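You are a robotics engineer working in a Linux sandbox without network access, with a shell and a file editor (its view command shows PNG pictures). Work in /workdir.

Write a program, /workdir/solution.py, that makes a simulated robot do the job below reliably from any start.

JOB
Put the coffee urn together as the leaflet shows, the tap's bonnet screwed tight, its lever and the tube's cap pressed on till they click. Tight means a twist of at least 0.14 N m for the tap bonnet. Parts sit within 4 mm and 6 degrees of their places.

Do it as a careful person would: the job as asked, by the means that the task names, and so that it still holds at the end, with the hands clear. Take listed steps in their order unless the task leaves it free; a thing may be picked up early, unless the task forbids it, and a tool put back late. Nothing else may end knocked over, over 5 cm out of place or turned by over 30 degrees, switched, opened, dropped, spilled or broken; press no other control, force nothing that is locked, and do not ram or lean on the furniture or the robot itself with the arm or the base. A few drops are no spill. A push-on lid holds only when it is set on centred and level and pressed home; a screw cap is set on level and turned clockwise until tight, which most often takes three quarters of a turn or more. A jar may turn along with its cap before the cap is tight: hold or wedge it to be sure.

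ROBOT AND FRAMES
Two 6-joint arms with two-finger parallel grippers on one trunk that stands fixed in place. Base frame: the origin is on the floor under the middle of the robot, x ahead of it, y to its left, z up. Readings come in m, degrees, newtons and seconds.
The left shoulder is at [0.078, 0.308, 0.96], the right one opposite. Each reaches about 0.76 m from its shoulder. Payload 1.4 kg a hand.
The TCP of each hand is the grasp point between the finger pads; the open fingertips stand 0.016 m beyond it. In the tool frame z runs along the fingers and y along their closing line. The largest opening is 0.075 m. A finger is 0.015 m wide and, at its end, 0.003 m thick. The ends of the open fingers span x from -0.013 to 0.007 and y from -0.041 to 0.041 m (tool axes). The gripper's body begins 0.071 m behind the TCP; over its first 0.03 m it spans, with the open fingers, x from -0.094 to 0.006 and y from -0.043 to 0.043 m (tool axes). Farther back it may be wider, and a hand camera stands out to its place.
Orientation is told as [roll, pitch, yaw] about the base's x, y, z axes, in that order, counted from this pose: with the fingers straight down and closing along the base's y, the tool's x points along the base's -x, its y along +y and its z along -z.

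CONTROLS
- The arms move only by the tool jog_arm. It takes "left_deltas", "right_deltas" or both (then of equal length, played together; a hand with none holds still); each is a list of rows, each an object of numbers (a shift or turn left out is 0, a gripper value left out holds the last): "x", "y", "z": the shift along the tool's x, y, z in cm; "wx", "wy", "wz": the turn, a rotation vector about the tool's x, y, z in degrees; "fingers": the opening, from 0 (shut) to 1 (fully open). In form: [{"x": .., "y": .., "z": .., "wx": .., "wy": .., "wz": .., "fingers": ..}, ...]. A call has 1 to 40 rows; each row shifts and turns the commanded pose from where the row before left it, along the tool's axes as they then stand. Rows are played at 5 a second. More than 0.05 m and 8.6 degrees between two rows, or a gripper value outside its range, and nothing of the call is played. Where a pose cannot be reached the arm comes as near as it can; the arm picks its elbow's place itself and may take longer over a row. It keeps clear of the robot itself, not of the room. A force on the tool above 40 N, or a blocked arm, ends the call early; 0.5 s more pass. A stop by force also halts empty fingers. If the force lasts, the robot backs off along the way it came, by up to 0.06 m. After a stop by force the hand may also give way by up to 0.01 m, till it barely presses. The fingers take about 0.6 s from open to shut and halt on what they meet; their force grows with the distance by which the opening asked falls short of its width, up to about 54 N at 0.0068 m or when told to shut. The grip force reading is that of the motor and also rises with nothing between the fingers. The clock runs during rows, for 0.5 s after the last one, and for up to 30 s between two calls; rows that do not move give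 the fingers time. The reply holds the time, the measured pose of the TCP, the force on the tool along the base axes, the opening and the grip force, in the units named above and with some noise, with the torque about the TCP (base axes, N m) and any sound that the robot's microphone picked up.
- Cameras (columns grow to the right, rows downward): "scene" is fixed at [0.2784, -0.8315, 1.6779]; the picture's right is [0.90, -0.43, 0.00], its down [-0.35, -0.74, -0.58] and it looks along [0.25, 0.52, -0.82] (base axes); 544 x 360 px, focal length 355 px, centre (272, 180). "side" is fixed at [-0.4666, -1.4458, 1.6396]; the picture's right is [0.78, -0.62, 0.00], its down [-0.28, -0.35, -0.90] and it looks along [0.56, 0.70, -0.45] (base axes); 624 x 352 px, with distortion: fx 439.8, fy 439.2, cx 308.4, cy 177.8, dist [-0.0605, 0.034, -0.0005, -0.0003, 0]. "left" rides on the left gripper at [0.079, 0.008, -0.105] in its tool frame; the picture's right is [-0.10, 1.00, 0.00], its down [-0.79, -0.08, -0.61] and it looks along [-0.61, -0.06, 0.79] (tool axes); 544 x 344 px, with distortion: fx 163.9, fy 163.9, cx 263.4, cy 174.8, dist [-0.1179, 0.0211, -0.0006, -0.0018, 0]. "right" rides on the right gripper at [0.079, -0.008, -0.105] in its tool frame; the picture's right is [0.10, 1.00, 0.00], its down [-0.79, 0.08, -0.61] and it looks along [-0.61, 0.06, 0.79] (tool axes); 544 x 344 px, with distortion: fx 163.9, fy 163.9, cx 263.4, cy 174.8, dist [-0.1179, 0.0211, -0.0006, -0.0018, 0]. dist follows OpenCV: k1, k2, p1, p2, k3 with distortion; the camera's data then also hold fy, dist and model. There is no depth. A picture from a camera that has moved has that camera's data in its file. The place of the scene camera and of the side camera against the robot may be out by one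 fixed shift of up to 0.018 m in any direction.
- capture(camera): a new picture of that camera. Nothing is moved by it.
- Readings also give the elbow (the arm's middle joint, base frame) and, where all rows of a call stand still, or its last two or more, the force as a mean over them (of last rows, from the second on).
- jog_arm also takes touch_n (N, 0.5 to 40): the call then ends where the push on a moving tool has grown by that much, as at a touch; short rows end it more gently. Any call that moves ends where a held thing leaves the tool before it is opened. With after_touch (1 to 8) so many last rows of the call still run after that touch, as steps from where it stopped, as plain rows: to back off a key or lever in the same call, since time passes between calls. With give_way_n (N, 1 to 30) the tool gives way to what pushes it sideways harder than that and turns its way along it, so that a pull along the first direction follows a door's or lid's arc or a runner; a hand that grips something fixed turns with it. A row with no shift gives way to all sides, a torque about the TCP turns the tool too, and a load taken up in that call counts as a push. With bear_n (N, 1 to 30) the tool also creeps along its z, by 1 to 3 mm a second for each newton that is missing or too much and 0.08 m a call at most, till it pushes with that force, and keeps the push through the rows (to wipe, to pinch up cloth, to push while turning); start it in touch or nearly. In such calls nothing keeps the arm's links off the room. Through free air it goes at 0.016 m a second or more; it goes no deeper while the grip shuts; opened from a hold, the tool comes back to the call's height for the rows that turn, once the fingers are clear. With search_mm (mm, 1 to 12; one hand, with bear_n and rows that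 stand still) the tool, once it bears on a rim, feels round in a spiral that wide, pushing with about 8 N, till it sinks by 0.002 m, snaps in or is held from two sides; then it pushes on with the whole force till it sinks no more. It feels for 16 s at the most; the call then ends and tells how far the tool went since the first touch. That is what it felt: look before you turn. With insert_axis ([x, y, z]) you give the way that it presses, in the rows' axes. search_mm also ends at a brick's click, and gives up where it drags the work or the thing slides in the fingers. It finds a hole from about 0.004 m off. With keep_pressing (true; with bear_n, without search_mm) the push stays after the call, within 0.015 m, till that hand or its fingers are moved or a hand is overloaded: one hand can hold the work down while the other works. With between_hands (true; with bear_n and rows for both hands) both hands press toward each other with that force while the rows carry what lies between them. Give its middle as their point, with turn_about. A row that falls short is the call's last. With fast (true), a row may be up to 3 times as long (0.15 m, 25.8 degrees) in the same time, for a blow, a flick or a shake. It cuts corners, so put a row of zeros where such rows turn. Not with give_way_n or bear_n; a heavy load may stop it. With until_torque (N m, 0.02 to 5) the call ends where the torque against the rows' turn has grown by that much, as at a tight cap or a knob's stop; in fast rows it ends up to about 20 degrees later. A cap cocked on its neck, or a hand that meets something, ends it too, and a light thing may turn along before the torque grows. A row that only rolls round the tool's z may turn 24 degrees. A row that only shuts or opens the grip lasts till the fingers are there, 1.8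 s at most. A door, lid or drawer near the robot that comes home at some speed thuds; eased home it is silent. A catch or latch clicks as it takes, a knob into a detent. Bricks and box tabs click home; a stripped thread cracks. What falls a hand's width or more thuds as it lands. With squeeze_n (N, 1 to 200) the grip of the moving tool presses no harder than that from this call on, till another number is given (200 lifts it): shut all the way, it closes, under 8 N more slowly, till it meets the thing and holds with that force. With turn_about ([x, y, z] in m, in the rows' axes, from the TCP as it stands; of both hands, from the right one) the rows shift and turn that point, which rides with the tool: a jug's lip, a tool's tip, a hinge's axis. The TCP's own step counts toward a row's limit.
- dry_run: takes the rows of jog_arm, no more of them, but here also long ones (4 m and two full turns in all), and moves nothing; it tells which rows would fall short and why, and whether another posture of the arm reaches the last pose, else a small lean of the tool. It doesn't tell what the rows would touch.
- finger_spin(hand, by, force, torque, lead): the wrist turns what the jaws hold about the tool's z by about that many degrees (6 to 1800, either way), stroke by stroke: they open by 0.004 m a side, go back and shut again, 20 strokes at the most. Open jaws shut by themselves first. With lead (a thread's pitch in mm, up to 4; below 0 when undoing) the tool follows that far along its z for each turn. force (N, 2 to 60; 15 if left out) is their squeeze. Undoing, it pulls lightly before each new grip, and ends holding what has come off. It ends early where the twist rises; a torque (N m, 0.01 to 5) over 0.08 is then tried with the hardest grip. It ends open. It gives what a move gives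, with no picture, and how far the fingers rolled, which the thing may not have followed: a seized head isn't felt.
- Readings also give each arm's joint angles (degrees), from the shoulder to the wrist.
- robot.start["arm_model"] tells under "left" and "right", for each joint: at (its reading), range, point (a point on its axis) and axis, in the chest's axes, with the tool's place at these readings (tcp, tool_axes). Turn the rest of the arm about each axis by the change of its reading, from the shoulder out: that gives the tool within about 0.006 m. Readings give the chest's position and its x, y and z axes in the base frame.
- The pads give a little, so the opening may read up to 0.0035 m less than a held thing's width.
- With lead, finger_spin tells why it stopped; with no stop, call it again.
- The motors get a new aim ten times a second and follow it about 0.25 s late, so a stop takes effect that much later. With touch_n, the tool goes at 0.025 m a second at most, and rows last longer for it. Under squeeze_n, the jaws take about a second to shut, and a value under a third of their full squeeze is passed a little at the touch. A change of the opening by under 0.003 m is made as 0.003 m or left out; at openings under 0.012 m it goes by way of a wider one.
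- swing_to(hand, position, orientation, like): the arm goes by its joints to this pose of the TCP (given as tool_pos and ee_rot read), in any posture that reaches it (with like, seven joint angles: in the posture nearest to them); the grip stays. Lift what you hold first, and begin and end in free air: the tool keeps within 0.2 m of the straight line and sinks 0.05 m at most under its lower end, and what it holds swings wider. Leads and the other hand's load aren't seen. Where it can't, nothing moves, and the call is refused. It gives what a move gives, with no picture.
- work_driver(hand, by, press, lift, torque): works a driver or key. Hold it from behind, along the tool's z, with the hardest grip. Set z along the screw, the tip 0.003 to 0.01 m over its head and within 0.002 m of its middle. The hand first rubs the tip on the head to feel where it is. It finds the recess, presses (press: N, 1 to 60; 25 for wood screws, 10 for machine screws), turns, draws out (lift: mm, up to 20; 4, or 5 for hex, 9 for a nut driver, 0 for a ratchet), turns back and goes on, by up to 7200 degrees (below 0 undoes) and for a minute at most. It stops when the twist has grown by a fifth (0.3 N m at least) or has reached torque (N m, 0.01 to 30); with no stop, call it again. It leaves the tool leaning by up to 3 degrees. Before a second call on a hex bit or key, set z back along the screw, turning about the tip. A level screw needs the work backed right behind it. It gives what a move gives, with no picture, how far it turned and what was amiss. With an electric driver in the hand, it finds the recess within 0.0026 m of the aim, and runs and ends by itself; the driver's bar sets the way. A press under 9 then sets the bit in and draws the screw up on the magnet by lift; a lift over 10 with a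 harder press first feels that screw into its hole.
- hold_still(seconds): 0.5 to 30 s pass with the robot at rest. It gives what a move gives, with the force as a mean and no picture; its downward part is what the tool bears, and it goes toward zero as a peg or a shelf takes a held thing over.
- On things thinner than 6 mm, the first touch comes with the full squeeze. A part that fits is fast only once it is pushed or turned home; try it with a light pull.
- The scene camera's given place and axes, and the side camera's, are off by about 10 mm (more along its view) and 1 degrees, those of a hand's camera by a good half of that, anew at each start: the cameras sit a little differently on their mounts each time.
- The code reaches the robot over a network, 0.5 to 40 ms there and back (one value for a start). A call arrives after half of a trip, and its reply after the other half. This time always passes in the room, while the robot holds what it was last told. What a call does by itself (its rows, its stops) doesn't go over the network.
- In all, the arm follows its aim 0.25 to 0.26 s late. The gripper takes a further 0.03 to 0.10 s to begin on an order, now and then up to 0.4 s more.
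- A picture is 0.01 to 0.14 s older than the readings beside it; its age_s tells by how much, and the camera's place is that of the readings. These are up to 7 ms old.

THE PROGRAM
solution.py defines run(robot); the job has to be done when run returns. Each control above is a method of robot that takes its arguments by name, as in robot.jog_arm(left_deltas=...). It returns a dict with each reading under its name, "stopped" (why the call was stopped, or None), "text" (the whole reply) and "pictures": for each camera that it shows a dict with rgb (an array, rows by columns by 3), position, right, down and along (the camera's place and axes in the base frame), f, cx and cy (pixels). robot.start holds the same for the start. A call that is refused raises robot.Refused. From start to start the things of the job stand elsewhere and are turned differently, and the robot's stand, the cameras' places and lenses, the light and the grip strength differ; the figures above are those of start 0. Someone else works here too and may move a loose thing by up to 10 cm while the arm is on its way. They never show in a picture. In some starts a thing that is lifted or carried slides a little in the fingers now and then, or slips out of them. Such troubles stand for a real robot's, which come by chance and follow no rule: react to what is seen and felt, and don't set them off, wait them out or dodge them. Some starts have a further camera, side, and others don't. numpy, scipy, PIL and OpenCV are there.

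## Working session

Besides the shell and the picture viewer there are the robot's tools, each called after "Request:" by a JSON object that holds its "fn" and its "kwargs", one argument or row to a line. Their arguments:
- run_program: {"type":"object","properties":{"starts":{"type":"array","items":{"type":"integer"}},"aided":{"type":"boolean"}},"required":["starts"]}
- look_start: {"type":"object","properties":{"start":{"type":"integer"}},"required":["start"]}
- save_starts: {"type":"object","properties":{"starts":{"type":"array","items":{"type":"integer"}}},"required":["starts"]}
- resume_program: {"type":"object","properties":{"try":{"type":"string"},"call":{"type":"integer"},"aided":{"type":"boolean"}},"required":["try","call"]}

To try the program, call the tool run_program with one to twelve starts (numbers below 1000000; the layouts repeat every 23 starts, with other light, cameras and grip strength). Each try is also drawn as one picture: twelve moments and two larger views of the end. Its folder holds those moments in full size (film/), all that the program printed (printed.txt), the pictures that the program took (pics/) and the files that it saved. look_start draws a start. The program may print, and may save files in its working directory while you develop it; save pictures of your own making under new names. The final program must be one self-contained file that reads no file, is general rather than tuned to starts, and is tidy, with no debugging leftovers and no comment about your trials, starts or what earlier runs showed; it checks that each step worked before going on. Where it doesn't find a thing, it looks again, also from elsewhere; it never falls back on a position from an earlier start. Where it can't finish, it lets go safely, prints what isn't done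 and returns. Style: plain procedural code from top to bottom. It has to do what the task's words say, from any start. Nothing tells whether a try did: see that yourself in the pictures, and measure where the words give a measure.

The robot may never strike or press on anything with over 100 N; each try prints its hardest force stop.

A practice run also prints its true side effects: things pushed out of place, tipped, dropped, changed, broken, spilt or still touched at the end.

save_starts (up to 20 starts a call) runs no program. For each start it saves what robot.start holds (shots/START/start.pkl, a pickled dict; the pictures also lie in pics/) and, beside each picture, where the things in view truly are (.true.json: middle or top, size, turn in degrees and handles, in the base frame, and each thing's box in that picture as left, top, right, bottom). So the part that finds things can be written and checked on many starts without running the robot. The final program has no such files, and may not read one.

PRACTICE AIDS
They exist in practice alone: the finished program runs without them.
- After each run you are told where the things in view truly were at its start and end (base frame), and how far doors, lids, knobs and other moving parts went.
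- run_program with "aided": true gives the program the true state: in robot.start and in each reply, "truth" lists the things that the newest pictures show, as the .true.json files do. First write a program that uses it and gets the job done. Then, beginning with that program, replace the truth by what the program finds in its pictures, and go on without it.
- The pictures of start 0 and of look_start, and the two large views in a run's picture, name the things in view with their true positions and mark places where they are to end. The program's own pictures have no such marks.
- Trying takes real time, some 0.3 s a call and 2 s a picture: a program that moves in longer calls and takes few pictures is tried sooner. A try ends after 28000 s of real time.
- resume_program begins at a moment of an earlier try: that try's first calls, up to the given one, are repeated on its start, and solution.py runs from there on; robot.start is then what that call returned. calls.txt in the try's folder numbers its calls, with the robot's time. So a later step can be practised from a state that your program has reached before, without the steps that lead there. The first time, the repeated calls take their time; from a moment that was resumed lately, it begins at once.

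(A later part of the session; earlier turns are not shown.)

```bash
cd /workdir && cat src/f_survey.py
```

```text
# ---------------------------------------------------------------- looking round

def station(hand, outward):
    """Joint angles high above all things, from which the hand's camera looks down over the table."""
    tool = shift(*shoulder(hand)) @ turn("z", SIDE[hand] * outward) @ shift(0.29, 0, 0.15) @ pointing(0, 24)
    return joints_for(hand, tool)


def park(hand, outward):
    """Go to this station, or to the nearest one that has room for the hand's load."""
    q = station(hand, outward + np.array([0, 15, -15, 30, -30, 45, -45, 60, 75]))
    travel(hand, q[np.argmax(np.minimum(clearance(hand, q, room(arm=OTHER[hand]), tool_balls(hand)), 0.03))])


def look_round(outward_angles):
    """Pictures from both hands, each at these stations."""
    pictures = []
    for hand in SIDE:
        if hand not in HELD:
            set_fingers(hand, 0.014)
        park(hand, outward_angles[-1])
    for hand in SIDE:
        for outward in outward_angles:
            park(hand, outward)
            pictures.append(photograph(hand))
    return pictures


def viewpoints(hand, point, distance):
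    """Joint angles, clear of everything, from which the hand's camera sees the point from this far; and the camera's places."""
    tools = pointing(np.arange(0.0, 360, 15), np.arange(-10.0, 61, 10)[:, None]).reshape(-1, 4, 4)
    camera = POSE[f"{hand} camera"]
    tools[:, :3, 3] = point - carry(tools @ camera, distance * unit(np.array([[0, -0.45, 1]])))[:, 0]
    q, eyes, solids = aim(hand, tools), (tools @ camera)[:, :3, 3], room(arm=OTHER[hand])
    usable = (slack(q) > 3) & (eyes[:, 2] > point[2] + 0.2 * distance) & ~hidden(solids, point + 0.02 * UP, eyes)
    usable[usable] = clearance(hand, q[usable], solids, tool_balls(hand)) > 0.03
    return q[usable], eyes[usable]


def look_about(point):
    """Pictures of a place from near by, from several sides."""
    pictures, taken = [], np.array([[0.0, 0.0, 9.0]])
    for hand in [hand for hand in SIDE if hand not in HELD]:
        park(OTHER[hand], 45)
        q, eyes = viewpoints(hand, point, 0.3)
        for _ in range(min(2, len(q))):
            k = np.argmax(np.minimum(length(eyes[:, None] - taken).min(1), 0.2) + 0.5 * eyes[:, 2] - length(q - angles(hand)) / 2000)
            travel(hand, q[k], 0.03)
            pictures.append(photograph(hand))
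            taken = np.r_[taken, eyes[k:k + 1]]
    return pictures


def nearest_first(pictures, name):
    def distance(picture):
        recall(picture)
        return length(relative(picture["camera"], name)[0][:3, 3])
    return sorted(pictures, key=distance)


def agreement(name, pose, covariance, pictures, solids):
    """How well the thing would agree with the nearest pictures if it stood about at this pose."""
    kept, shares = keep_beliefs(), []
    believe(name, pose, covariance)
    for picture in nearest_first(pictures, name):
        recall(picture)
        found = trial(picture, name, solids) if len(shares) < 4 else None
        shares += [found["share"]] if found else []
    restore_beliefs(kept)
    return (sum(shares) + 0.3) / (len(shares) + 0.6)


def confirm(names, pictures, solids=None):
    """Correct the filter by these things, taking the clearest views first. Gives for each camera the shares of the edges that agree."""
    def clearness(view):
        recall(view[0])
        found = trial(*view, solids)
        return (found["share"] - SEEN) * np.sqrt(found["count"]) if found else -np.inf

    shares = {picture["camera"]: [] for picture in pictures}
    for picture, name in sorted([(picture, name) for picture in pictures for name in names], key=clearness, reverse=True):
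        recall(picture)
        shares[picture["camera"]].append(observe(picture, name, solids))
    return shares


def realign(hand, pictures):
    """Learn an arm's errors anew from the things on the table."""
    names = [name for name in SEARCH if sure(name) and ON[name] is None]
    doubt_the_arm(hand)
    for name in names:
        add_doubt(name, doubt(3, 0, 0, 0, POSE[name]))
    confirm(names, [picture for picture in pictures if ON[picture["camera"]] == hand])


def urn_yaw(pictures):
    """By how much the urn has to be turned for its tap and handles to agree best with the pictures."""
    yaws, merit = np.arange(0.0, 360, 3), np.zeros(120)
    samples = edge_samples(SHAPES[URN][len(URN_BODY):], 0.007)
    for picture in pictures:
        recall(picture)
        poses = relative(picture["camera"], URN)[0] @ turn("z", yaws)
        scores, shows, _ = edge_scores(picture, samples, poses, 2)
        for k in np.flatnonzero(shows.any(1)):
            merit[k] += ((scores[k] - 0.15) * shows[k] * unhidden(picture, URN, samples, poses[k])).sum()
    return yaws[merit.argmax()]


def loaded_board():
    return SHAPES[BOARD] + [solid for name, pose in ON_BOARD.items() if ON.get(name, BOARD) == BOARD for solid in placed(SHAPES[name], pose)]


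# How a thing is sought: the grid's step, how far two pictures may differ about its place (m), the turns to try,
# and the share of its edges that must agree.
SEARCH = {URN: (0.012, 0.036, [0.0], 0.6), SPREADER: (0.008, 0.016, [0.0], 0.7), LID: (0.008, 0.016, [0.0], 0.7), BASKET: (0.006, 0.012, [0.0], 0.62),
          LEAFLET: (0.025, 0.0, np.arange(-150.0, 20, 7), 0.68), BOARD: (0.014, 0.014, np.arange(0.0, 360, 10), 0.6),
          STEM: (0.006, 0.006, [0.0], 0.6), CAP: (0.005, 0.005, [0.0], 0.78), BONNET: (0.005, 0.005, [0.0], 0.78)}


def find(name, pictures):
    step, blur, yaws, enough = SEARCH[name]
    solids = {URN: URN_BODY, BOARD: loaded_board()}.get(name, SHAPES[name])
    candidates = seek(name, pictures, URN_BASE if name == URN else solids, step, yaws, blur)
    if name in POSE:
        candidates.append(upright(pose_of(name)))
    covariance = doubt(1000 * (blur + step / 2), 0.3, 0.1, (yaws[1] - yaws[0]) * 0.6 if len(yaws) > 1 else 0)
    merits = [agreement(name, pose, covariance, pictures, solids) for pose in candidates]
    if max(merits, default=0) > enough - 0.02 * NOW["setbacks"]:
        believe(name, candidates[int(np.argmax(merits))], covariance)
        shares = confirm([name], pictures, solids)
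        if name == URN:
            believe(URN, POSE[URN] @ turn("z", urn_yaw(pictures)), doubt(5, 0.3, 0.1, 4))
            shares = confirm([URN], pictures)
        if name == BOARD:
            for part in [part for part in ON_BOARD if part not in ON]:
                believe(part, ON_BOARD[part], doubt(0.7, 0.3, 0.5, 2 * (part == LEVER)), BOARD)
        ASTRAY.discard(name)
        for hand in SIDE if name in (URN, SPREADER, LID, BOARD) else ():
            own = np.array(shares[f"{hand} camera"])
            if (own < ABSENT).sum() >= max(2, (own >= SEEN).sum()):
                realign(hand, pictures)
    take_readings(NOW["reading"])


# How a part may come to rest: the lean of its axis, and its turn about that axis.
ASKEW = [(lean, 0) for lean in range(2, 29, 2)]
RESTS = {PLUNGER: [(90, 0), (99, 0)], SPRING: [(90, 0)], BONNET: [(90, 0)], LEVER: [(98, 0), (90, 90)], GLASS: [(90, 0)], CAP: [(90, 0)],
         STEM: [(97, 0)] * len(ASKEW) + ASKEW, BASKET: ASKEW, SPREADER: ASKEW, LID: ASKEW}


def over(name, points):
    """Which of the points lie over the body of the urn or of the board."""
    x, y, _ = np.abs(carry(inverse(pose_of(name)), points)).T
    half_x, half_y, _, radius, _ = SHAPES[name][0]["size"]
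    return (x < half_x) & (y < half_y) & (np.hypot(x, y) < radius)


def rest(name, lean, spin):
    """The pose of a part that rests so on the spot below its middle."""
    pose = turn("y", lean) @ turn("z", spin) @ shift(z=-HEIGHT[name] / 2)
    return shift(z=-carry(pose, SKINS[name])[:, 2].min()) @ pose


def believe_resting(name, pose):
    believe(name, pose, doubt(4, 0.3, 0.1, 4 * (lies(pose) or name == LEVER), pose))


def resting(name, place, spread, count):
    """Random poses in which a part may have come to rest round this place: on the table, the board or the urn."""
    rests = [rest(name, *way) for way in [(0, 0)] * (len(RESTS[name]) // 4 + 1) + RESTS[name]]
    spots = standing(*place[:2], RANDOM.uniform(0, 360, count)) @ standing(RANDOM.exponential(spread, count), 0, RANDOM.uniform(0, 360, count), 0)
    if sure(BOARD):
        spots[:, 2, 3] += over(BOARD, spots[:, :3, 3]) * 0.022
    if sure(URN) and name in INNER:
        spots[:, 2, 3] += over(URN, spots[:, :3, 3]) * (SEATS[name][0][2, 3] + RANDOM.uniform(-15, SEATS[name][1] + 20, count) / 1000)
    return spots @ RANDOM.choice(rests, count)


def likeliest(name, pictures, poses, step):
    """The few unlike ones among these poses, within reach, that agree best with the pictures."""
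    poses = poses[np.min([length(poses[:, :2, 3] - shoulder(hand)[:2]) for hand in SIDE], 0) < 0.85]
    total, ends = 0, carry(poses, np.outer([0, max(HEIGHT[name], 0.06)], UP))
    for picture in pictures:
        recall(picture)
        total = total + likeness(unexplained(picture, (URN,) + INNER if name in INNER else (BOARD,)), SHAPES[name], poses, step)
    merit, best = total[0] / (total[1] + 1.5), []
    for _ in range(6):
        best.append(poses[merit.argmax()])
        merit[length(ends - ends[merit.argmax()]).max(1) < 5 * step] = -1
    return best


def settle(name, pose, pictures):
    """Believe a part to rest about at this pose and fit it to the nearest pictures. Gives the share of its edges that then agree."""
    level = pose[2, 3] < TABLE + 0.05 and (lies(pose) or pose[2, 2] > 0.9999)
    believe_resting(name, pose) if level else believe(name, pose, doubt(3, 3, 3, 0))
    used, shares = [], []
    for picture in nearest_first(pictures, name):
        recall(picture)
        used += [picture] if len(used) < 5 and observe(picture, name) >= 0 else []
    for picture in used:
        recall(picture)
        shares += [found["share"] for found in [trial(picture, name)] if found]
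    return (sum(shares) + 0.1) / (len(shares) + 0.4) + 0.03 * level


def recover(name, pictures):
    """Seek a part that was lost, however it may lie now: first far round its last place, then from close by."""
    last = [pose_of(name)] + [pose_of(URN) @ SEATS[name][0] @ shift(z=(name in FASTENED) * SEATS[name][2] / 1000)] * int(off_seat(name)[0] < 20)
    best, middle = last[0], np.array([[0, 0, HEIGHT[name] / 2]])
    for spread, count, step in ((0.1, 120000, 0.006), (0.008, 20000, 0.003)):
        place = carry(best, middle)
        pictures += look_about(np.r_[place[0, :2], TABLE + 0.02 + 0.24 * over(URN, place)])
        candidates = last + [best] + likeliest(name, pictures[-11:], resting(name, place[0], spread, count), step)
        merits = []
        for pose in candidates:
            kept = keep_beliefs()
            merits.append(settle(name, pose, pictures))
            restore_beliefs(kept)
        best = candidates[int(np.argmax(merits))]
        take_readings(NOW["reading"])
    if max(merits) > 0.68 - 0.02 * NOW["setbacks"]:
        settle(name, best, pictures)
        ASTRAY.discard(name)
        take_readings(NOW["reading"])


def search(pictures=(), doubted=()):
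    """Find what is astray, the large things first: they also show how the cameras truly look. Look again from elsewhere
    if need be. A thing that is only doubted stays where it was unless it is found at another place."""
    pictures = list(pictures)
    ASTRAY.update(doubted)
    for stations in ([-40, 0, 45], [-20, 20, 70], [-50, -10, 35]):
        if ASTRAY:
            pictures += look_round(stations) + [photograph("scene")]
            lost = [name for name in GRIPS if name in ASTRAY and name in POSE and name not in doubted]
            for name in [name for name in SEARCH if name in ASTRAY and name not in lost]:
                find(name, pictures)
            ASTRAY.difference_update(doubted)
            for name in lost:
                recover(name, pictures)
    ASTRAY.discard(LEAFLET)


def survey():
    pictures = [prepare(hand, NOW["robot"].start["pictures"][hand]) for hand in SIDE]
    for picture, hand in zip(pictures, SIDE):
        observe(picture, hand)
        mask_the_hand(picture)
    ASTRAY.update(SEARCH)
    search(pictures)


def note_the_table():
    """The table is known to be there between the things that stand on it."""
    points = np.concatenate([carry(pose, SKINS[name]) for name, pose in placed_things().items()])
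    NOW["table"] = ConvexHull(points[points[:, 2] < TABLE + 0.03, :2]).equations


def on_table(points):
    """How far within the table's known part the points lie."""
    return -(points[..., :2] @ NOW["table"][:, :2].T + NOW["table"][:, 2]).max(-1)


def slipping(name, down, across, degrees):
    """The covariance of a thing that may slide (mm) and swivel between the pads."""
    gravity = np.r_[pose_of(ON[name])[2, :3] * [1, 0, 1], 0, 0, 0] * down / 1000
    to_thing = adjoint(inverse(POSE[name]) @ shift(z=GRIPS[name][2] / 1000))
    return to_thing @ (np.diag([across / 1000, 0, across / 1000, 0, np.radians(degrees), 0]) ** 2 + np.outer(gravity, gravity)) @ to_thing.T


def watch_load(picture, name):
    """Follow a thing between the pads. It may have slid down, and perhaps swivelled, which only the long things show well."""
    add_doubt(name, doubt(0.1, 0.1, 0.1, 0) + slipping(name, 0.2, 0.1, 0.4))
    below = {LEVER: -1, BONNET: 0.4, CAP: 0.4, BASKET: 0.6, SPREADER: 0.6, LID: 0.6}.get(name, 0.85)
    moves = [(slipping(name, 5, 0.3, 0.7), 0.85), (slipping(name, 5, 0.5, 4), below), (slipping(name, 5, 2, 12), below)]
    return np.nan if name == SPRING else observe(picture, name, IN_HAND.get(name), moves)


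def look(hand, *first):
    """Take a picture with the hand's camera and correct the filter by all that it shows, these things first.
    Gives for each thing the share of its edges that agree."""
    picture, shares = photograph(hand), {}
    in_sight = [name for name in SHAPES if sure(name) and name != LEAFLET and (ON[name] != URN or name in (BONNET, LEVER, GLASS, CAP))]
    for name in dict.fromkeys(list(first) + in_sight):
        solids = UP_CLOSE.get(name) if length(relative(hand, name)[0][:3, 3]) < 0.2 else None
        moves = [(doubt(3, 0, 0, 2) if name == URN else doubt(8, 0, 0, 0, POSE[name]), 0.85)] * (name in first and ON[name] is None)
        shares[name] = watch_load(picture, name) if ON[name] == hand else observe(picture, name, solids, moves)
    return shares


def lose(name):
    ASTRAY.add(name)
    raise Trouble(f"the {name} is not where it was")


def expect(hand, name):
    """Less is asked of the urn: it mirrors what is round it."""
    if not look(hand, name)[name] >= (0.75 * SEEN if name == URN else SEEN):
        lose(name)


def sight(hand, name, point, toward, enough):
    """Make sure of a thing by a look or two at this point of it, on the way toward these joint angles. False if it is not there."""
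    (q, eyes), shares = viewpoints(hand, point, 0.28), []
    while len(q) and len(shares) < 2 and not any(share >= enough for share in shares):
        k = np.argmin(length(q - toward))
        travel(hand, q[k])
        shares.append(look(hand, name)[name])
        q, eyes = (v[length(eyes - eyes[k]) > 0.1] for v in (q, eyes))
    return not (shares and all(share < enough for share in shares))


def take_stock():
    """Go up and look over the table; seek anew what is not where it was."""
    for hand in SIDE:
        park(hand, 0)
    left, right = look("left"), look("right")
    doubted = {name for name in left if ON[name] is None and POSE[name][2, 3] < TABLE + 0.005 and np.fmax(left[name], right[name]) < SEEN}
    search(doubted=doubted | {ON[name] for name in ASTRAY if ON.get(name) == BOARD})
    if not sure(URN):
        raise Trouble("the urn is not found")
    if "table" not in NOW:
        note_the_table()
```

```bash
cd /workdir && cat dev/tools.py | cut -c1-220 | head -230; cat dev/sm.sh dev/nt.sh
```

```text
# ---- development helpers (exec'd after the source parts)
import pickle, time
np.set_printoptions(precision=4, suppress=True, linewidth=170)
LOG, SHOTS, TRUTH = [], [], {}
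_call = call
def note_truth(r):
    t = r.get('truth')
    if t:
        for x in (t if isinstance(t, list) else t['things']): TRUTH[x['name']] = x
def call(control, **k):
    r = _call(control, **k); note_truth(r)
    LOG.append((len(LOG) + 1, control, k, {a: b for a, b in r.items() if a != 'pictures'}))
    if control == 'capture':
        p = dict(r['pictures'][k['camera']])
        p.update(cam=k['camera'], n=len(LOG), tag=NOW.get('tag', ''), read={a: b for a, b in NOW['reading'].items() if a not in ('pictures', 'truth', 'text', 'arm_model')}, truth=dict(TRUTH), held=dict(HELD), on=dict(ON)
        SHOTS.append(p)
    return r
def shot(cam, tag=''):
    NOW['tag'] = tag; return call('capture', camera=cam)['pictures'][cam]
def true_pose(t):
    c = np.array(t['centre'], float); y = t['yaw']
    if t['name'] == URN:
        y -= 90; c[:2] -= 0.04184 * np.array([np.cos(np.radians(y)), np.sin(np.radians(y))])
    return standing(c[0], c[1], y, t['foot_top_z'][0])
def use_truth():
    for n, t in TRUTH.items():
        if n in SHAPES and n not in HELD.values(): believe(n, true_pose(t), doubt(0.5, 0.2, 0.1, 0.5))
def show(hand, tag=''):
    r = NOW['reading']
    extra = [l for l in r['text'].split('\n') if not l.startswith(('left_', 'right_', 'chest', 'time', 'left joints', 'right joints'))]
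    print(len(LOG), tag, 't', r['time'], 'p', reading(hand, 'tool_pos'), 'F', r.get(hand + '_mean force', r[hand + '_ft_force']), 'T', r[hand + '_torque'], 'w', r[hand + '_gripper_width'], r[hand + '_gripper_force'], (r[
def tr(n):
    t = TRUTH[n]; print('   truth', n, true_pose(t)[:3, 3], 'yaw', t['yaw'], 'tilt', t.get('tilt'), t['foot_top_z'])
def experiment(robot, main):
    begin(robot); note_truth(robot.start)
    try: main()
    finally: pickle.dump(dict(log=LOG, shots=SHOTS, start=dict(robot.start)), open('data.pkl', 'wb'))
CAM0 = {h: np.array(m) for h, m in dict(
    left=[[-0.10, -0.79, -0.61, 0.0794], [1.0, -0.08, -0.06, 0.0068], [0, -0.61, 0.79, -0.1034], [0, 0, 0, 1]],
    right=[[0.10, -0.79, -0.61, 0.080], [1.0, 0.08, 0.06, -0.0067], [0, -0.61, 0.79, -0.105], [0, 0, 0, 1]]).items()}
def rand_view(hand, target, dist, margin=0.035, pitch=(-15, 65), down=(0, 90), n=3000, spread=0.5):
    "a random free pose from which the target is in the clear part of the picture"
    R = RANDOM
    ax = pointing(bearing(target - shoulder(hand)) + R.uniform(-110, 110, n), R.uniform(*pitch, n), R.normal(0, 18, n))
    d = unit(np.c_[R.uniform(-spread, spread, n), R.uniform(-0.7, -0.05, n), np.ones(n)]) * R.uniform(*dist, n)[:, None]
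    p = carry(CAM0[hand], d); off = np.einsum('nij,nj->ni', ax[:, :3, :3], p)
    look = np.einsum('nij,nj->ni', ax[:, :3, :3], unit(p - CAM0[hand][:3, 3])); el = np.degrees(np.arcsin(-look[:, 2]))
    ax[:, :3, 3] = target - off; q = joints_for(hand, ax)
    ok = (slack(q) > 3) & (el > down[0]) & (el < down[1]); q = q[ok]
    if len(q): q = q[clearance(hand, q, room(hand), tool_balls(hand)) > margin]
    if not len(q): return None
    q = q[:4]; return q[np.argmin(np.abs(q - angles(hand)).max(1))]
def visit(hand, target, dist, tag, **k):
    q = rand_view(hand, np.array(target), dist, **k)
    if q is None: print('no view', tag); return
    try: travel(hand, q, 0.03)
    except Trouble as e: print(tag, e); return
    jog(hand, [{}]); shot(hand, tag); use_truth()

def draw(picture, names=None, k=2.0, gamma=0.75):
    im = cv2.resize(np.clip((picture['rgb'] / 255.) ** gamma * 255, 0, 255).astype(np.uint8), None, fx=k, fy=k, interpolation=cv2.INTER_CUBIC)
    hand = ON[picture['camera']]
    for n in (names or [n for n in SHAPES if n in POSE] + ([hand] if hand else [])):
        pose = inverse(pose_of(picture['camera'])) @ pose_of(n)
        S_ = finger_edges(picture['width']) if n in SIDE else edge_samples(SHAPES[n], 3 * max(length(pose[:3, 3]), 0.1) / picture['f'])
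        P, _, sh = outline(S_, pose)
        if n not in SIDE: sh = edge_scores(picture, S_, pose, 1)[1] & unhidden(picture, n, S_, pose)
        for u in project(picture, carry(pose, P))[sh]: cv2.circle(im, tuple(((u + .5) * k * 16 - 8).astype(int)), 12, (255, 0, 255), -1, cv2.LINE_AA, 4)
    return im
class Fake:
    class Refused(Exception): pass
    def __init__(s, start): s.start = start
def mont(ims, out='/workdir/pics/a.png', cols=3, scale=1.0, labels=None):
    import sys; sys.path.insert(0, '/workdir/dev'); import mont as M; M.mont(ims, out, cols, scale, labels)

# ---- overlays, checkpoints
import os
VERB = dict(fit=[], on=True, base=0)
_trial = trial
def trial(picture, name, *a, **k):
    f = _trial(picture, name, *a, **k); VERB.setdefault('all', []).append(f); return f
_observe = observe
def observe(picture, name, *a, **k):
    was = POSE[name].copy() if ON.get(name) in SIDE and name in GRIPS else None
    VERB['all'] = []; r = _observe(picture, name, *a, **k); VERB['pic'] = picture; fs = [f for f in VERB['all'] if f]
    if fs:
        f = ([f for f in fs if f['share'] == r] or fs)[0]
        VERB['fit'].append('%s%s%s %.2f/%d/%.0f' % ('' if r >= SEEN else '!', name.split()[-1], '' if f is fs[0] else '~%.2f' % fs[0]['share'], f['share'], f['count'], f['surprise']))
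        if was is not None and f is not fs[0]:
            g = shift(z=GRIPS[name][0] / 1000); T = tool_pose(ON[name]); d = turn('z', 90 - bearing(T[:, 1]))[:3, :3] @ T[:3, :3] @ (POSE[name] @ g - was @ g)[:3, 3]
            VERB['fit'][-1] += '{fw %.1f up %.1f sw %.1f}' % (1000 * d[0], 1000 * d[2], np.degrees(Rotation.from_matrix((POSE[name] @ inverse(was))[:3, :3]).as_rotvec()[1]))
    return r
def ncall(): return VERB['base'] + len(LOG)
def note(*a):
    with open('notes.txt', 'a') as f: print(ncall(), '%.0fs' % NOW['reading']['time'], *a, file=f)
_look = look
def look(hand, *first, **k):
    VERB['fit'].clear(); r = _look(hand, *first, **k)
    os.makedirs('dbg', exist_ok=True); p = VERB['pic']
    cv2.imwrite('dbg/%04d.png' % ncall(), np.vstack([draw(p), cv2.resize(np.clip((p['rgb'] / 255.) ** .75 * 255, 0, 255).astype(np.uint8), None, fx=2, fy=2, interpolation=cv2.INTER_CUBIC)])[..., ::-1])
    extra = ''
    if URN in TRUTH and 'truth' in NOW['reading'] and TRUTH[URN].get('tilt'): extra = 'URN TILT %s' % TRUTH[URN]['tilt']
    if hand in HELD and HELD[hand] in TRUTH and 'truth' in NOW['reading']:
        n = HELD[hand]; t = TRUTH[n]; P = pose_of(n); mid = carry(P, np.array([[0, 0, SKINS[n][:, 2].max() / 2]]))[0]
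        extra += '| held err %s tilt est %.1f true %s' % (np.round(1000 * (np.array(t['centre']) - mid), 1), np.degrees(np.arccos(min(1, P[2, 2]))), t.get('tilt'))
    note('look', hand, ' '.join(VERB['fit']), extra); return r
def checkpoint():
    pickle.dump(dict(NOW={a: b for a, b in NOW.items() if a not in ('robot', 'reading')}, POSE=POSE, ON=ON, BENT=BENT, HELD=HELD, TRUTH=TRUTH, ASTRAY=ASTRAY, DROPPED=DROPPED), open('ck%04d.pkl' % ncall(), 'wb'))
def restore(run, n, robot=None):
    d = pickle.load(open(sorted(glob.glob(f'/workdir/runs/{run}*/ck{n:04d}.pkl'))[0], 'rb')); VERB['base'] = n
    for a, b in d.items(): globals()[a].update(b)
    NOW.setdefault('setbacks', 0)
    if robot is not None:
        NOW['robot'] = robot; take_readings(robot.start); note_truth(robot.start)
def resume(robot, run, n, main):
    restore(run, n, robot)
    try: main()
    finally: pickle.dump(dict(log=LOG, shots=SHOTS, start=dict(robot.start)), open('data.pkl', 'wb'))
import glob
def rel(name, to=None):
    "true place of a thing in the urn's true axes (mm)"
    t = TRUTH[name]; U = true_pose(TRUTH[URN]); c = carry(inverse(U), np.array([t['centre']]))[0]
    return '%s true in urn %s z %s tilt %s yaw %.0f' % (name, np.round(1000 * c[:2], 1), np.round(1000 * (np.array(t['foot_top_z']) - TABLE), 1), t.get('tilt'), wrap(t['yaw'] - TRUTH[URN]['yaw']))
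def est(name):
    P = relative(URN, name)[0]; return '%s est in urn %s tilt %.1f' % (name, np.round(1000 * P[:3, 3], 1), np.degrees(np.arccos(min(1, P[2, 2]))))

# ---- step notes
def both(name):
    return (est(name) + ' | ' + rel(name)[len(name) + 1:]) if name in TRUTH and URN in TRUTH and name in POSE else (est(name) if name in POSE and URN in POSE else name)
def state(hand):
    r = NOW['reading']; heard = [l for l in r['text'].split('\n') if l.startswith('heard')]
    return 'F %s w %.1f %s %s' % (r.get(hand + '_ft_force'), 1000 * opening(hand), (r.get('stopped') or '')[:50], heard or '')
def wrap_note(fname, after):
    f = globals()[fname]
    def g(*a, **k):
        held = dict(HELD); r = f(*a, **k)
        try: after(held, r, *a, **k)
        except Exception as e: note('NOTE FAILED', fname, repr(e))
        return r
    globals()[fname] = g
def urn_note():
    return 'urn est %s %.0f' % (POSE[URN][:2, 3], bearing(POSE[URN][:, 0])) + (' true %s %.0f tilt %s' % (true_pose(TRUTH[URN])[:2, 3], wrap(TRUTH[URN]['yaw'] - 90), TRUTH[URN].get('tilt')) if URN in TRUTH else '')
def report(trouble):
    import traceback
    checkpoint(); note('TROUBLE', str(trouble), [f.name for f in traceback.extract_tb(trouble.__traceback__) if f.name != 'g'][2:], [state(h) for h in SIDE],
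                       [(n, TRUTH[n]['centre'], TRUTH[n].get('tilt'), TRUTH[n]['yaw']) for n in ASTRAY if n in TRUTH])
def attempt(step, *arguments):
    try: step(*arguments)
    except (Trouble, ValueError) as trouble:
        print('Setback:', trouble); report(trouble); return False
    return True
if not os.environ.get('KIN'):
    def glided(held, r, hand, goal, *a):
        import inspect
        if any(f.function == 'offer' for f in inspect.stack(0)):
            note('glided', '%.1f %.1f %.1f' % tuple(1000 * turn('z', 90 - bearing(tool_pose(hand)[:, 1]))[:3, :3] @ ((tool_pose(hand) - goal) @ POSE[HELD[hand]])[:3, 3]))
    wrap_note('glide', glided)
    wrap_note('take', lambda held, r, hand, name, hold: note('TAKEN', hand, 'pitch %.0f' % np.degrees(np.arccos(-hold[2, 2])), both(name), state(hand)))
    wrap_note('lower', lambda held, r, hand, goal: note('lowered', 'left %.1f' % (1000 * (tool_pose(hand) - goal)[2, 3]), both(HELD[hand]) if hand in HELD else '', state(hand)))
    _lower = lower
    def lower(hand, goal):
        n = HELD.get(hand)
        if n in TRUTH and URN in TRUTH and 'truth' in NOW['reading'] and off_seat(n)[0] < 15:
            # the middle of the part against the seat's axis, in the hand's heading: estimated and true
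            U = true_pose(TRUTH[URN]); back = turn('z', 90 - bearing(tool_pose(hand)[:, 1]))[:2, :2]
            axis = np.array(TRUTH[PLUNGER]['centre']) if n in ON_TAP[1:] else np.array(TRUTH[GLASS]['centre']) if n == CAP else (U @ SEATS[n][0])[:3, 3]
            mid = carry(pose_of(n), np.array([[0, 0, SKINS[n][:, 2].max() / 2]]))[0]
            note('aligned', n, 'up %.0f' % off_seat(n)[1], 'est %.1f %.1f' % tuple(1000 * back @ (mid - (pose_of(URN) @ SEATS[n][0])[:3, 3])[:2]), 'true %.1f %.1f' % tuple(1000 * back @ (np.array(TRUTH[n]['centre']) - ax
        _lower(hand, goal)
    wrap_note('let_go', lambda held, r, hand, carrier: note('LET GO', both(held[hand])))
    wrap_note('seated', lambda held, r, name: note('SEATED', r, np.round(off_seat(name), 1), both(name)))
    wrap_note('haul', lambda held, r, hand, hold, width, path: note('HAULED', hand, width, 'planned', path[-1][:2, 3], '%.0f' % bearing(path[-1][:, 0]), urn_note()))
    wrap_note('press_home', lambda held, r, hand, *a: note('pressed', r, both(HELD[hand]), state(hand)))
    wrap_note('orbit', lambda held, r, hand, name, deg, *a, **k: note('orbit %.0f went %.0f' % (deg, r[0]), r[1], both(name), reading(hand, 'torque')) if deg < 0 else None)
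    wrap_note('stroke_lid_near', lambda held, r: note('DRAWN', r, both(LID)))
    _find = find
    def find(name, pictures):
        old = pose_of(name) if name in POSE else None; _find(name, pictures)
        if 'table' in NOW: note('FIND', name, None if old is None else old[:2, 3], '->', (pose_of(name)[:3, 3], round(bearing(pose_of(name)[:, 0]))) if sure(name) else None, 'true', (true_pose(TRUTH[name])[:3, 3], round(
    _settle = settle
    def settle(name, pose, pictures):
        r = _settle(name, pose, pictures); P = POSE[name]
        VERB.setdefault('cand', []).append('%.2f(%.3f %.3f %.3f t%.0f b%.0f)' % (r, *carry(P, np.array([[0, 0, SKINS[name][:, 2].max() / 2]]))[0], np.degrees(np.arccos(min(1, P[2, 2]))), bearing(P[:, 2]))); return r
    _recover = recover
    def recover(name, pictures):
        checkpoint(); VERB['cand'] = []; t0 = time.time(); _recover(name, pictures); c = VERB['cand']; t = TRUTH.get(name)
        note('RECOVER', name, sure(name), c[-1] if sure(name) else '', 'others', sorted(set(c))[::-1][:3], 'true', t and (t['centre'], t.get('tilt'), t['yaw']), '%.0fs' % (time.time() - t0))
    wrap_note('put_in', lambda held, r, hand: checkpoint())
    wrap_note('bring_urn_near', lambda held, r, *a: checkpoint())
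    wrap_note('survey', lambda held, r: (note('SURVEY', urn_note(), [n for n in SHAPES if n not in POSE]), checkpoint()))
def go_on():
    troubles = 0
    while parts_left() and troubles < 6:
        try: next_step()
        except Trouble as trouble: troubles += 1; report(trouble)
    note('END', parts_left())
    for n in SEATS: note('  final', both(n))
def replay(run, ck, n):
    "offline: the filter of a checkpoint, with the picture of call n"
    d = pickle.load(open(sorted(glob.glob(f'/workdir/runs/{run}*/data.pkl'))[0], 'rb')); restore(run, ck)
    base = len(open(sorted(glob.glob(f'/workdir/runs/{run}*/calls.txt'))[0]).read().strip().split('\n')) - len(d['log'])
    s = [s for s in d['shots'] if s['n'] + base == n][0]; take_readings(s['read']); TRUTH.update(s['truth'])
    return prepare(s['cam'], s)

_run = run
def full(robot):
    note_truth(robot.start); t0 = time.time()
    try: _run(robot)
    finally:
        note('END', parts_left(), 'real %.0f' % (time.time() - t0))
        for n in SEATS: note('  final', both(n))
        pickle.dump(dict(log=LOG, shots=SHOTS, start=dict(robot.start)), open('data.pkl', 'wb'))

# ---- practice: let parts go on the way, to try the recovery
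def start_number(): return int(os.getcwd().split('start')[-1])
def dropping(robot, parts, drops, share=(0.1, 1.0), limit=5):
    global parts_left, put_in
    R = np.random.default_rng(start_number()); todo = list(parts); drops = list(drops); real = put_in
    def parts_left():
        left = [n for n in todo if ON.get(n) != URN]
        if left and NOW['setbacks'] >= limit:
            note('GIVEN UP', left[0]); todo.remove(left[0]); NOW['setbacks'] = 0
            if left[0] in ASTRAY: ASTRAY.discard(left[0]); POSE.pop(left[0]); ON.pop(left[0])
            return left[1:]
        return left
    def put_in(hand):
        name = HELD[hand]
        if name not in drops: return real(hand)
        drops.remove(name); spin = HEADINGS[ease_by_spin(hand).argmax()]; park(OTHER[hand], 45)
        path = route(hand, angles(hand), aim(hand, over_seat(name, spin, SEATS[name][1] + 20)), room(arm=OTHER[hand]), tool_balls(hand), 0.02)
#!/bin/bash
# dev/sm.sh RUN : the unusual notes only
for d in /workdir/runs/$1*; do echo "== ${d##*/}: $(grep -c lowered $d/notes.txt) lowered, $(grep -c 'URN TILT' $d/notes.txt) tilted looks, moves: $(grep -o '[a-z]*~[0-9.]* [0-9.]*' $d/notes.txt | tr '\n' ',')"
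grep -v ' look \| orbit \| final \| TAKEN \| lowered \| aligned \| glided \| LET GO \| pressed True\|SURVEY' $d/notes.txt | sed -E 's/ est in urn//; s/true in urn //; s/stopped in row [0-9]+ \([a-z]+ hand\): /!/; s/the force on the to[^,]*//; s/array//g; s/ +/ /g; s/\[ /[/g; s/tap |coffee |sight |pump //g; s/([0-9]\.[0-9]{3})[0-9]+/\1/g' | cut -c1-${W:-230}; done
#!/bin/bash
# dev/nt.sh RUN [from to] : notes; without a range the looks are left out
f=$(ls -d /workdir/runs/$1*|head -1)/notes.txt
if [ -z "$2" ]; then grep -v ' look \| orbit \| final \| glided ' $f; else awk -v a=$2 -v b=$3 '$1>=a && $1<=b' $f; fi | sed -E 's/ est in urn//; s/true in urn //; s/stopped in row [0-9]+ \([a-z]+ hand\): /!/; s/the force on the to.*//; s/ +/ /g; s/\[ /[/g; s/tap |coffee |sight |pump |urn lid/ /g' | cut -c1-${W:-210}
```

```bash
cd /workdir && cat src/i_urn.py | cut -c1-200
```

```text
# ---------------------------------------------------------------- bringing the urn within reach
#
# Held by its tap or a handle, the urn slides like a trailer: it rolls toward the hand and turns about a point beyond its axis.

# The places to hold it by: where, the width there (m), the hand's headings and its pitches.
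URN_GRIPS = [(TAP @ shift(z=0.098), 0.0306, range(135, 226, 15), range(20, 71, 10))] + [
    (shift(0, 0.122 * side, 0.2158) @ turn("x", -side * lean), 0.012, (0, 180), range(-20, 61, 20)) for side in (-1, 1) for lean in (20, 45, 70)]
URN_BULK = np.array([(0, 0, 20, 95), (125, 0, 80, 15), (165, 0, 70, 25), (0, -110, 215, 35), (0, 110, 215, 35)]) / 1000
WORK_ROOM = np.array([(0, 0, 20, 105), (165, 0, 50, 50), (190, 0, 150, 75), (0, -110, 215, 45), (0, 110, 215, 45)]) / 1000
HAND_BULK = np.array([(-5, 0, -25, 25), (-50, 0, -88, 52), (-44, 0, -150, 40), (75, 0, -110, 30)]) / 1000
# How far from the shoulder a part's seat may lie for easy work, and how far round the urn (degrees).
HANDY = {PLUNGER: (0.55, 85), SPRING: (0.55, 85), BONNET: (0.53, 72), LEVER: (0.55, 85), GLASS: (0.6, 110), CAP: (0.56, 110),
         STEM: (0.58, 180), BASKET: (0.57, 180), SPREADER: (0.56, 180), LID: (0.6, 180)}


def urn_holds():
    """The holds that keep the hand clear of the urn itself, with the pose of the point that it turns about, and the width."""
    own, result = solids_of({name: pose_of(name) for name in POSE if name == URN or ON.get(name) == URN}), []
    for place, width, headings, pitches in URN_GRIPS:
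        balls, pivot = hand_balls(width + 0.016), turn("z", bearing(place[:2, 3])) @ shift(-0.08 ** 2 / length(place[:2, 3]))
        holds = place @ pointing(*np.reshape(np.meshgrid(headings, pitches), (2, -1))) @ shift(0.002, 0, -0.004)
        gaps = (distances(own, carry(pose_of(URN) @ holds, balls[:, :3])) - balls[:, 3]).min(1)
        result += [(hold, pivot, width) for hold in holds[gaps > 0.004]]
    return map(np.array, zip(*result))


def awkwardness(poses, parts, fussy):
    """What it costs, counted in strokes, to fit these parts with the urn at each pose; the first part may be fussy."""
    total = 100 * np.maximum(0.09 - on_table(poses[:, :3, 3]), 0)
    for name in [name for name in parts if name in POSE]:
        seats, costs = (poses @ SEATS[name][0])[:, :2, 3], []
        far, round_ = HANDY[name] - fussy * (name == parts[0]) * np.array([0.025, 18])
        fetch = {hand: length(pose_of(name)[:2, 3] - shoulder(hand)[:2]) for hand in SIDE}
        for hand in SIDE:
            reach = length(seats - shoulder(hand)[:2])
            behind = np.abs(wrap(bearing(seats - poses[:, :2, 3]) - bearing(shoulder(hand) - poses[:, :3, 3]))) - round_
            handed = fetch[hand] > max(0.64, min(fetch.values()))
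            costs.append((np.maximum(np.abs(reach - far + 0.13) - 0.13, 0) / 0.025) ** 2 + (np.maximum(behind, 0) / 15) ** 2
                         + handed * (20 if name in ON_BOARD or fussy and name == parts[0] else 2))
        total = total + np.min(costs, 0)
    return total


def plan_strokes(parts, fussy, stuck):
    """The cheapest of many random series of strokes: for each the hand, the hold, its width and the urn's poses; and the things in their way."""
    holds, pivots, widths = urn_holds()
    things = [name for name in placed_things() if name != URN and ON[name] != URN]
    prices = np.array([2.0 if name in GRIPS and ON[name] is None and name not in stuck else 50.0 for name in things])

    def gaps(poses, balls):
        points = carry(poses, balls[:, :3])
        return np.stack([(distances(solids_of({name: pose_of(name)}), points, 0.17) - balls[:, 3]).min(-1) for name in things], -1)

    start, count, steps = pose_of(URN)[None], 30000, 8
    ends, costs, blocked, series = start, np.zeros(1), np.zeros((1, len(things)), bool), [[]]
    best = awkwardness(start, parts, fussy)[0], [], blocked[0]
    for _ in range(3):
        before, k, hands = RANDOM.integers(len(ends), size=count), RANDOM.integers(len(holds), size=count), RANDOM.choice(list(SIDE), count)
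        turns = np.linspace(*RANDOM.normal(0, 9, (2, count)), steps, axis=1)
        pulls, yaws = RANDOM.uniform(0, 0.03, (count, 1)), np.cumsum(turns, 1)
        x, y = (np.cumsum(pulls * f(np.radians(yaws - turns / 2)), 1) for f in (np.cos, np.sin))
        paths = (ends[before] @ pivots[k])[:, None] @ standing(*np.pad([x, y, yaws], ((0, 0), (0, 0), (1, 0))), 0) @ inverse(pivots[k])[:, None]
        tools, able = paths @ holds[k, None], np.zeros((count, steps + 1), bool)
        for hand in SIDE:
            able[hands == hand] = slack(aim(hand, tools[hands == hand])) > 8
            able[hands == hand, 0] &= slack(aim(hand, backed(tools[hands == hand, 0], 0.045))) > 5
        keep = able.all(1)
        if not keep.any():
            break
        before, k, hands, paths, tools = before[keep], k[keep], hands[keep], paths[keep], tools[keep]
        swept, pulled = gaps(paths[:, 1:], URN_BULK), np.cumsum(length(np.diff(tools[..., :3, 3], axis=1)), 1)
        blocked = blocked[before] | (swept < 0.012).any(1) | (gaps(tools, HAND_BULK) < 0.012).any(1)
        risk = (np.maximum(0.015 + 0.25 * pulled[..., None] - swept, 0) * ~(blocked & (prices < 50))[:, None]).max((1, 2))
        costs = costs[before] + 1 + pulled[:, -1] + (risk / 0.02) ** 2
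        series = [series[b] + [(hand, holds[i], widths[i], path)] for b, hand, i, path in zip(before, hands, k, paths)]
        at_last = blocked | (gaps(paths[:, -1], WORK_ROOM) < 0.012)
        totals = costs + at_last @ prices + awkwardness(paths[:, -1], parts, fussy)
        if totals.min() < best[0]:
            best = totals.min(), series[totals.argmin()], at_last[totals.argmin()]
        keep = np.argsort(totals + 50 * (costs + blocked @ prices + 1 > best[0]))[:300]
        ends, costs, blocked, series = paths[keep, -1], costs[keep], blocked[keep], [series[i] for i in keep]
    return best[1], [name for name, hit in zip(things, best[2]) if hit]


def haul(hand, hold, width, path):
    """Slide the urn through these poses. Held high up, it is lifted a little, or it would tip before it slides."""
    path = inverse(pose_of(URN)) @ path
    approach(hand, URN, hold, width + 0.016)
    set_fingers(hand, 0, squeeze_n=50)
    if abs(opening(hand) - width) < 0.005:
        start, tool = pose_of(URN), tool_pose(hand)
        path = [a @ nudge(share * apart(a, b)) for a, b in zip(path, path[1:]) for share in (1 / 3, 2 / 3, 1)]
        tow(hand, start @ np.array(path) @ inverse(start) @ tool, 9 if hold[2, 3] > 0.15 else 2)
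        POSE[URN] = upright(tool_pose(hand) @ inverse(tool) @ start)
    ASTRAY.add(URN)
    set_fingers(hand, width + 0.016)
    slide(hand, backed(tool_pose(hand), 0.06))
    take_stock()


def bring_urn_near(parts, fussy=0):
    """Slide and turn the urn till the hands can fit these parts, and first move what is in its way."""
    stuck = []
    for _ in range(12):
        strokes, in_the_way = plan_strokes(parts, fussy, stuck)
        if not strokes:
            return
        if in_the_way:
            balls = [(path, URN_BULK) for _, _, _, path in strokes] + [(path @ hold, HAND_BULK) for _, hold, _, path in strokes]
            balls += [(strokes[-1][3][-1:], WORK_ROOM)]
            balls = [np.r_[point, ball[3]] for poses, group in balls for points in carry(poses, group[:, :3]) for point, ball in zip(points, group)]
            if in_the_way[0] not in GRIPS or not sure(in_the_way[0]) or not set_aside(in_the_way[0], keep_off=balls):
                stuck.append(in_the_way[0])
        else:
            haul(*strokes[0])
```

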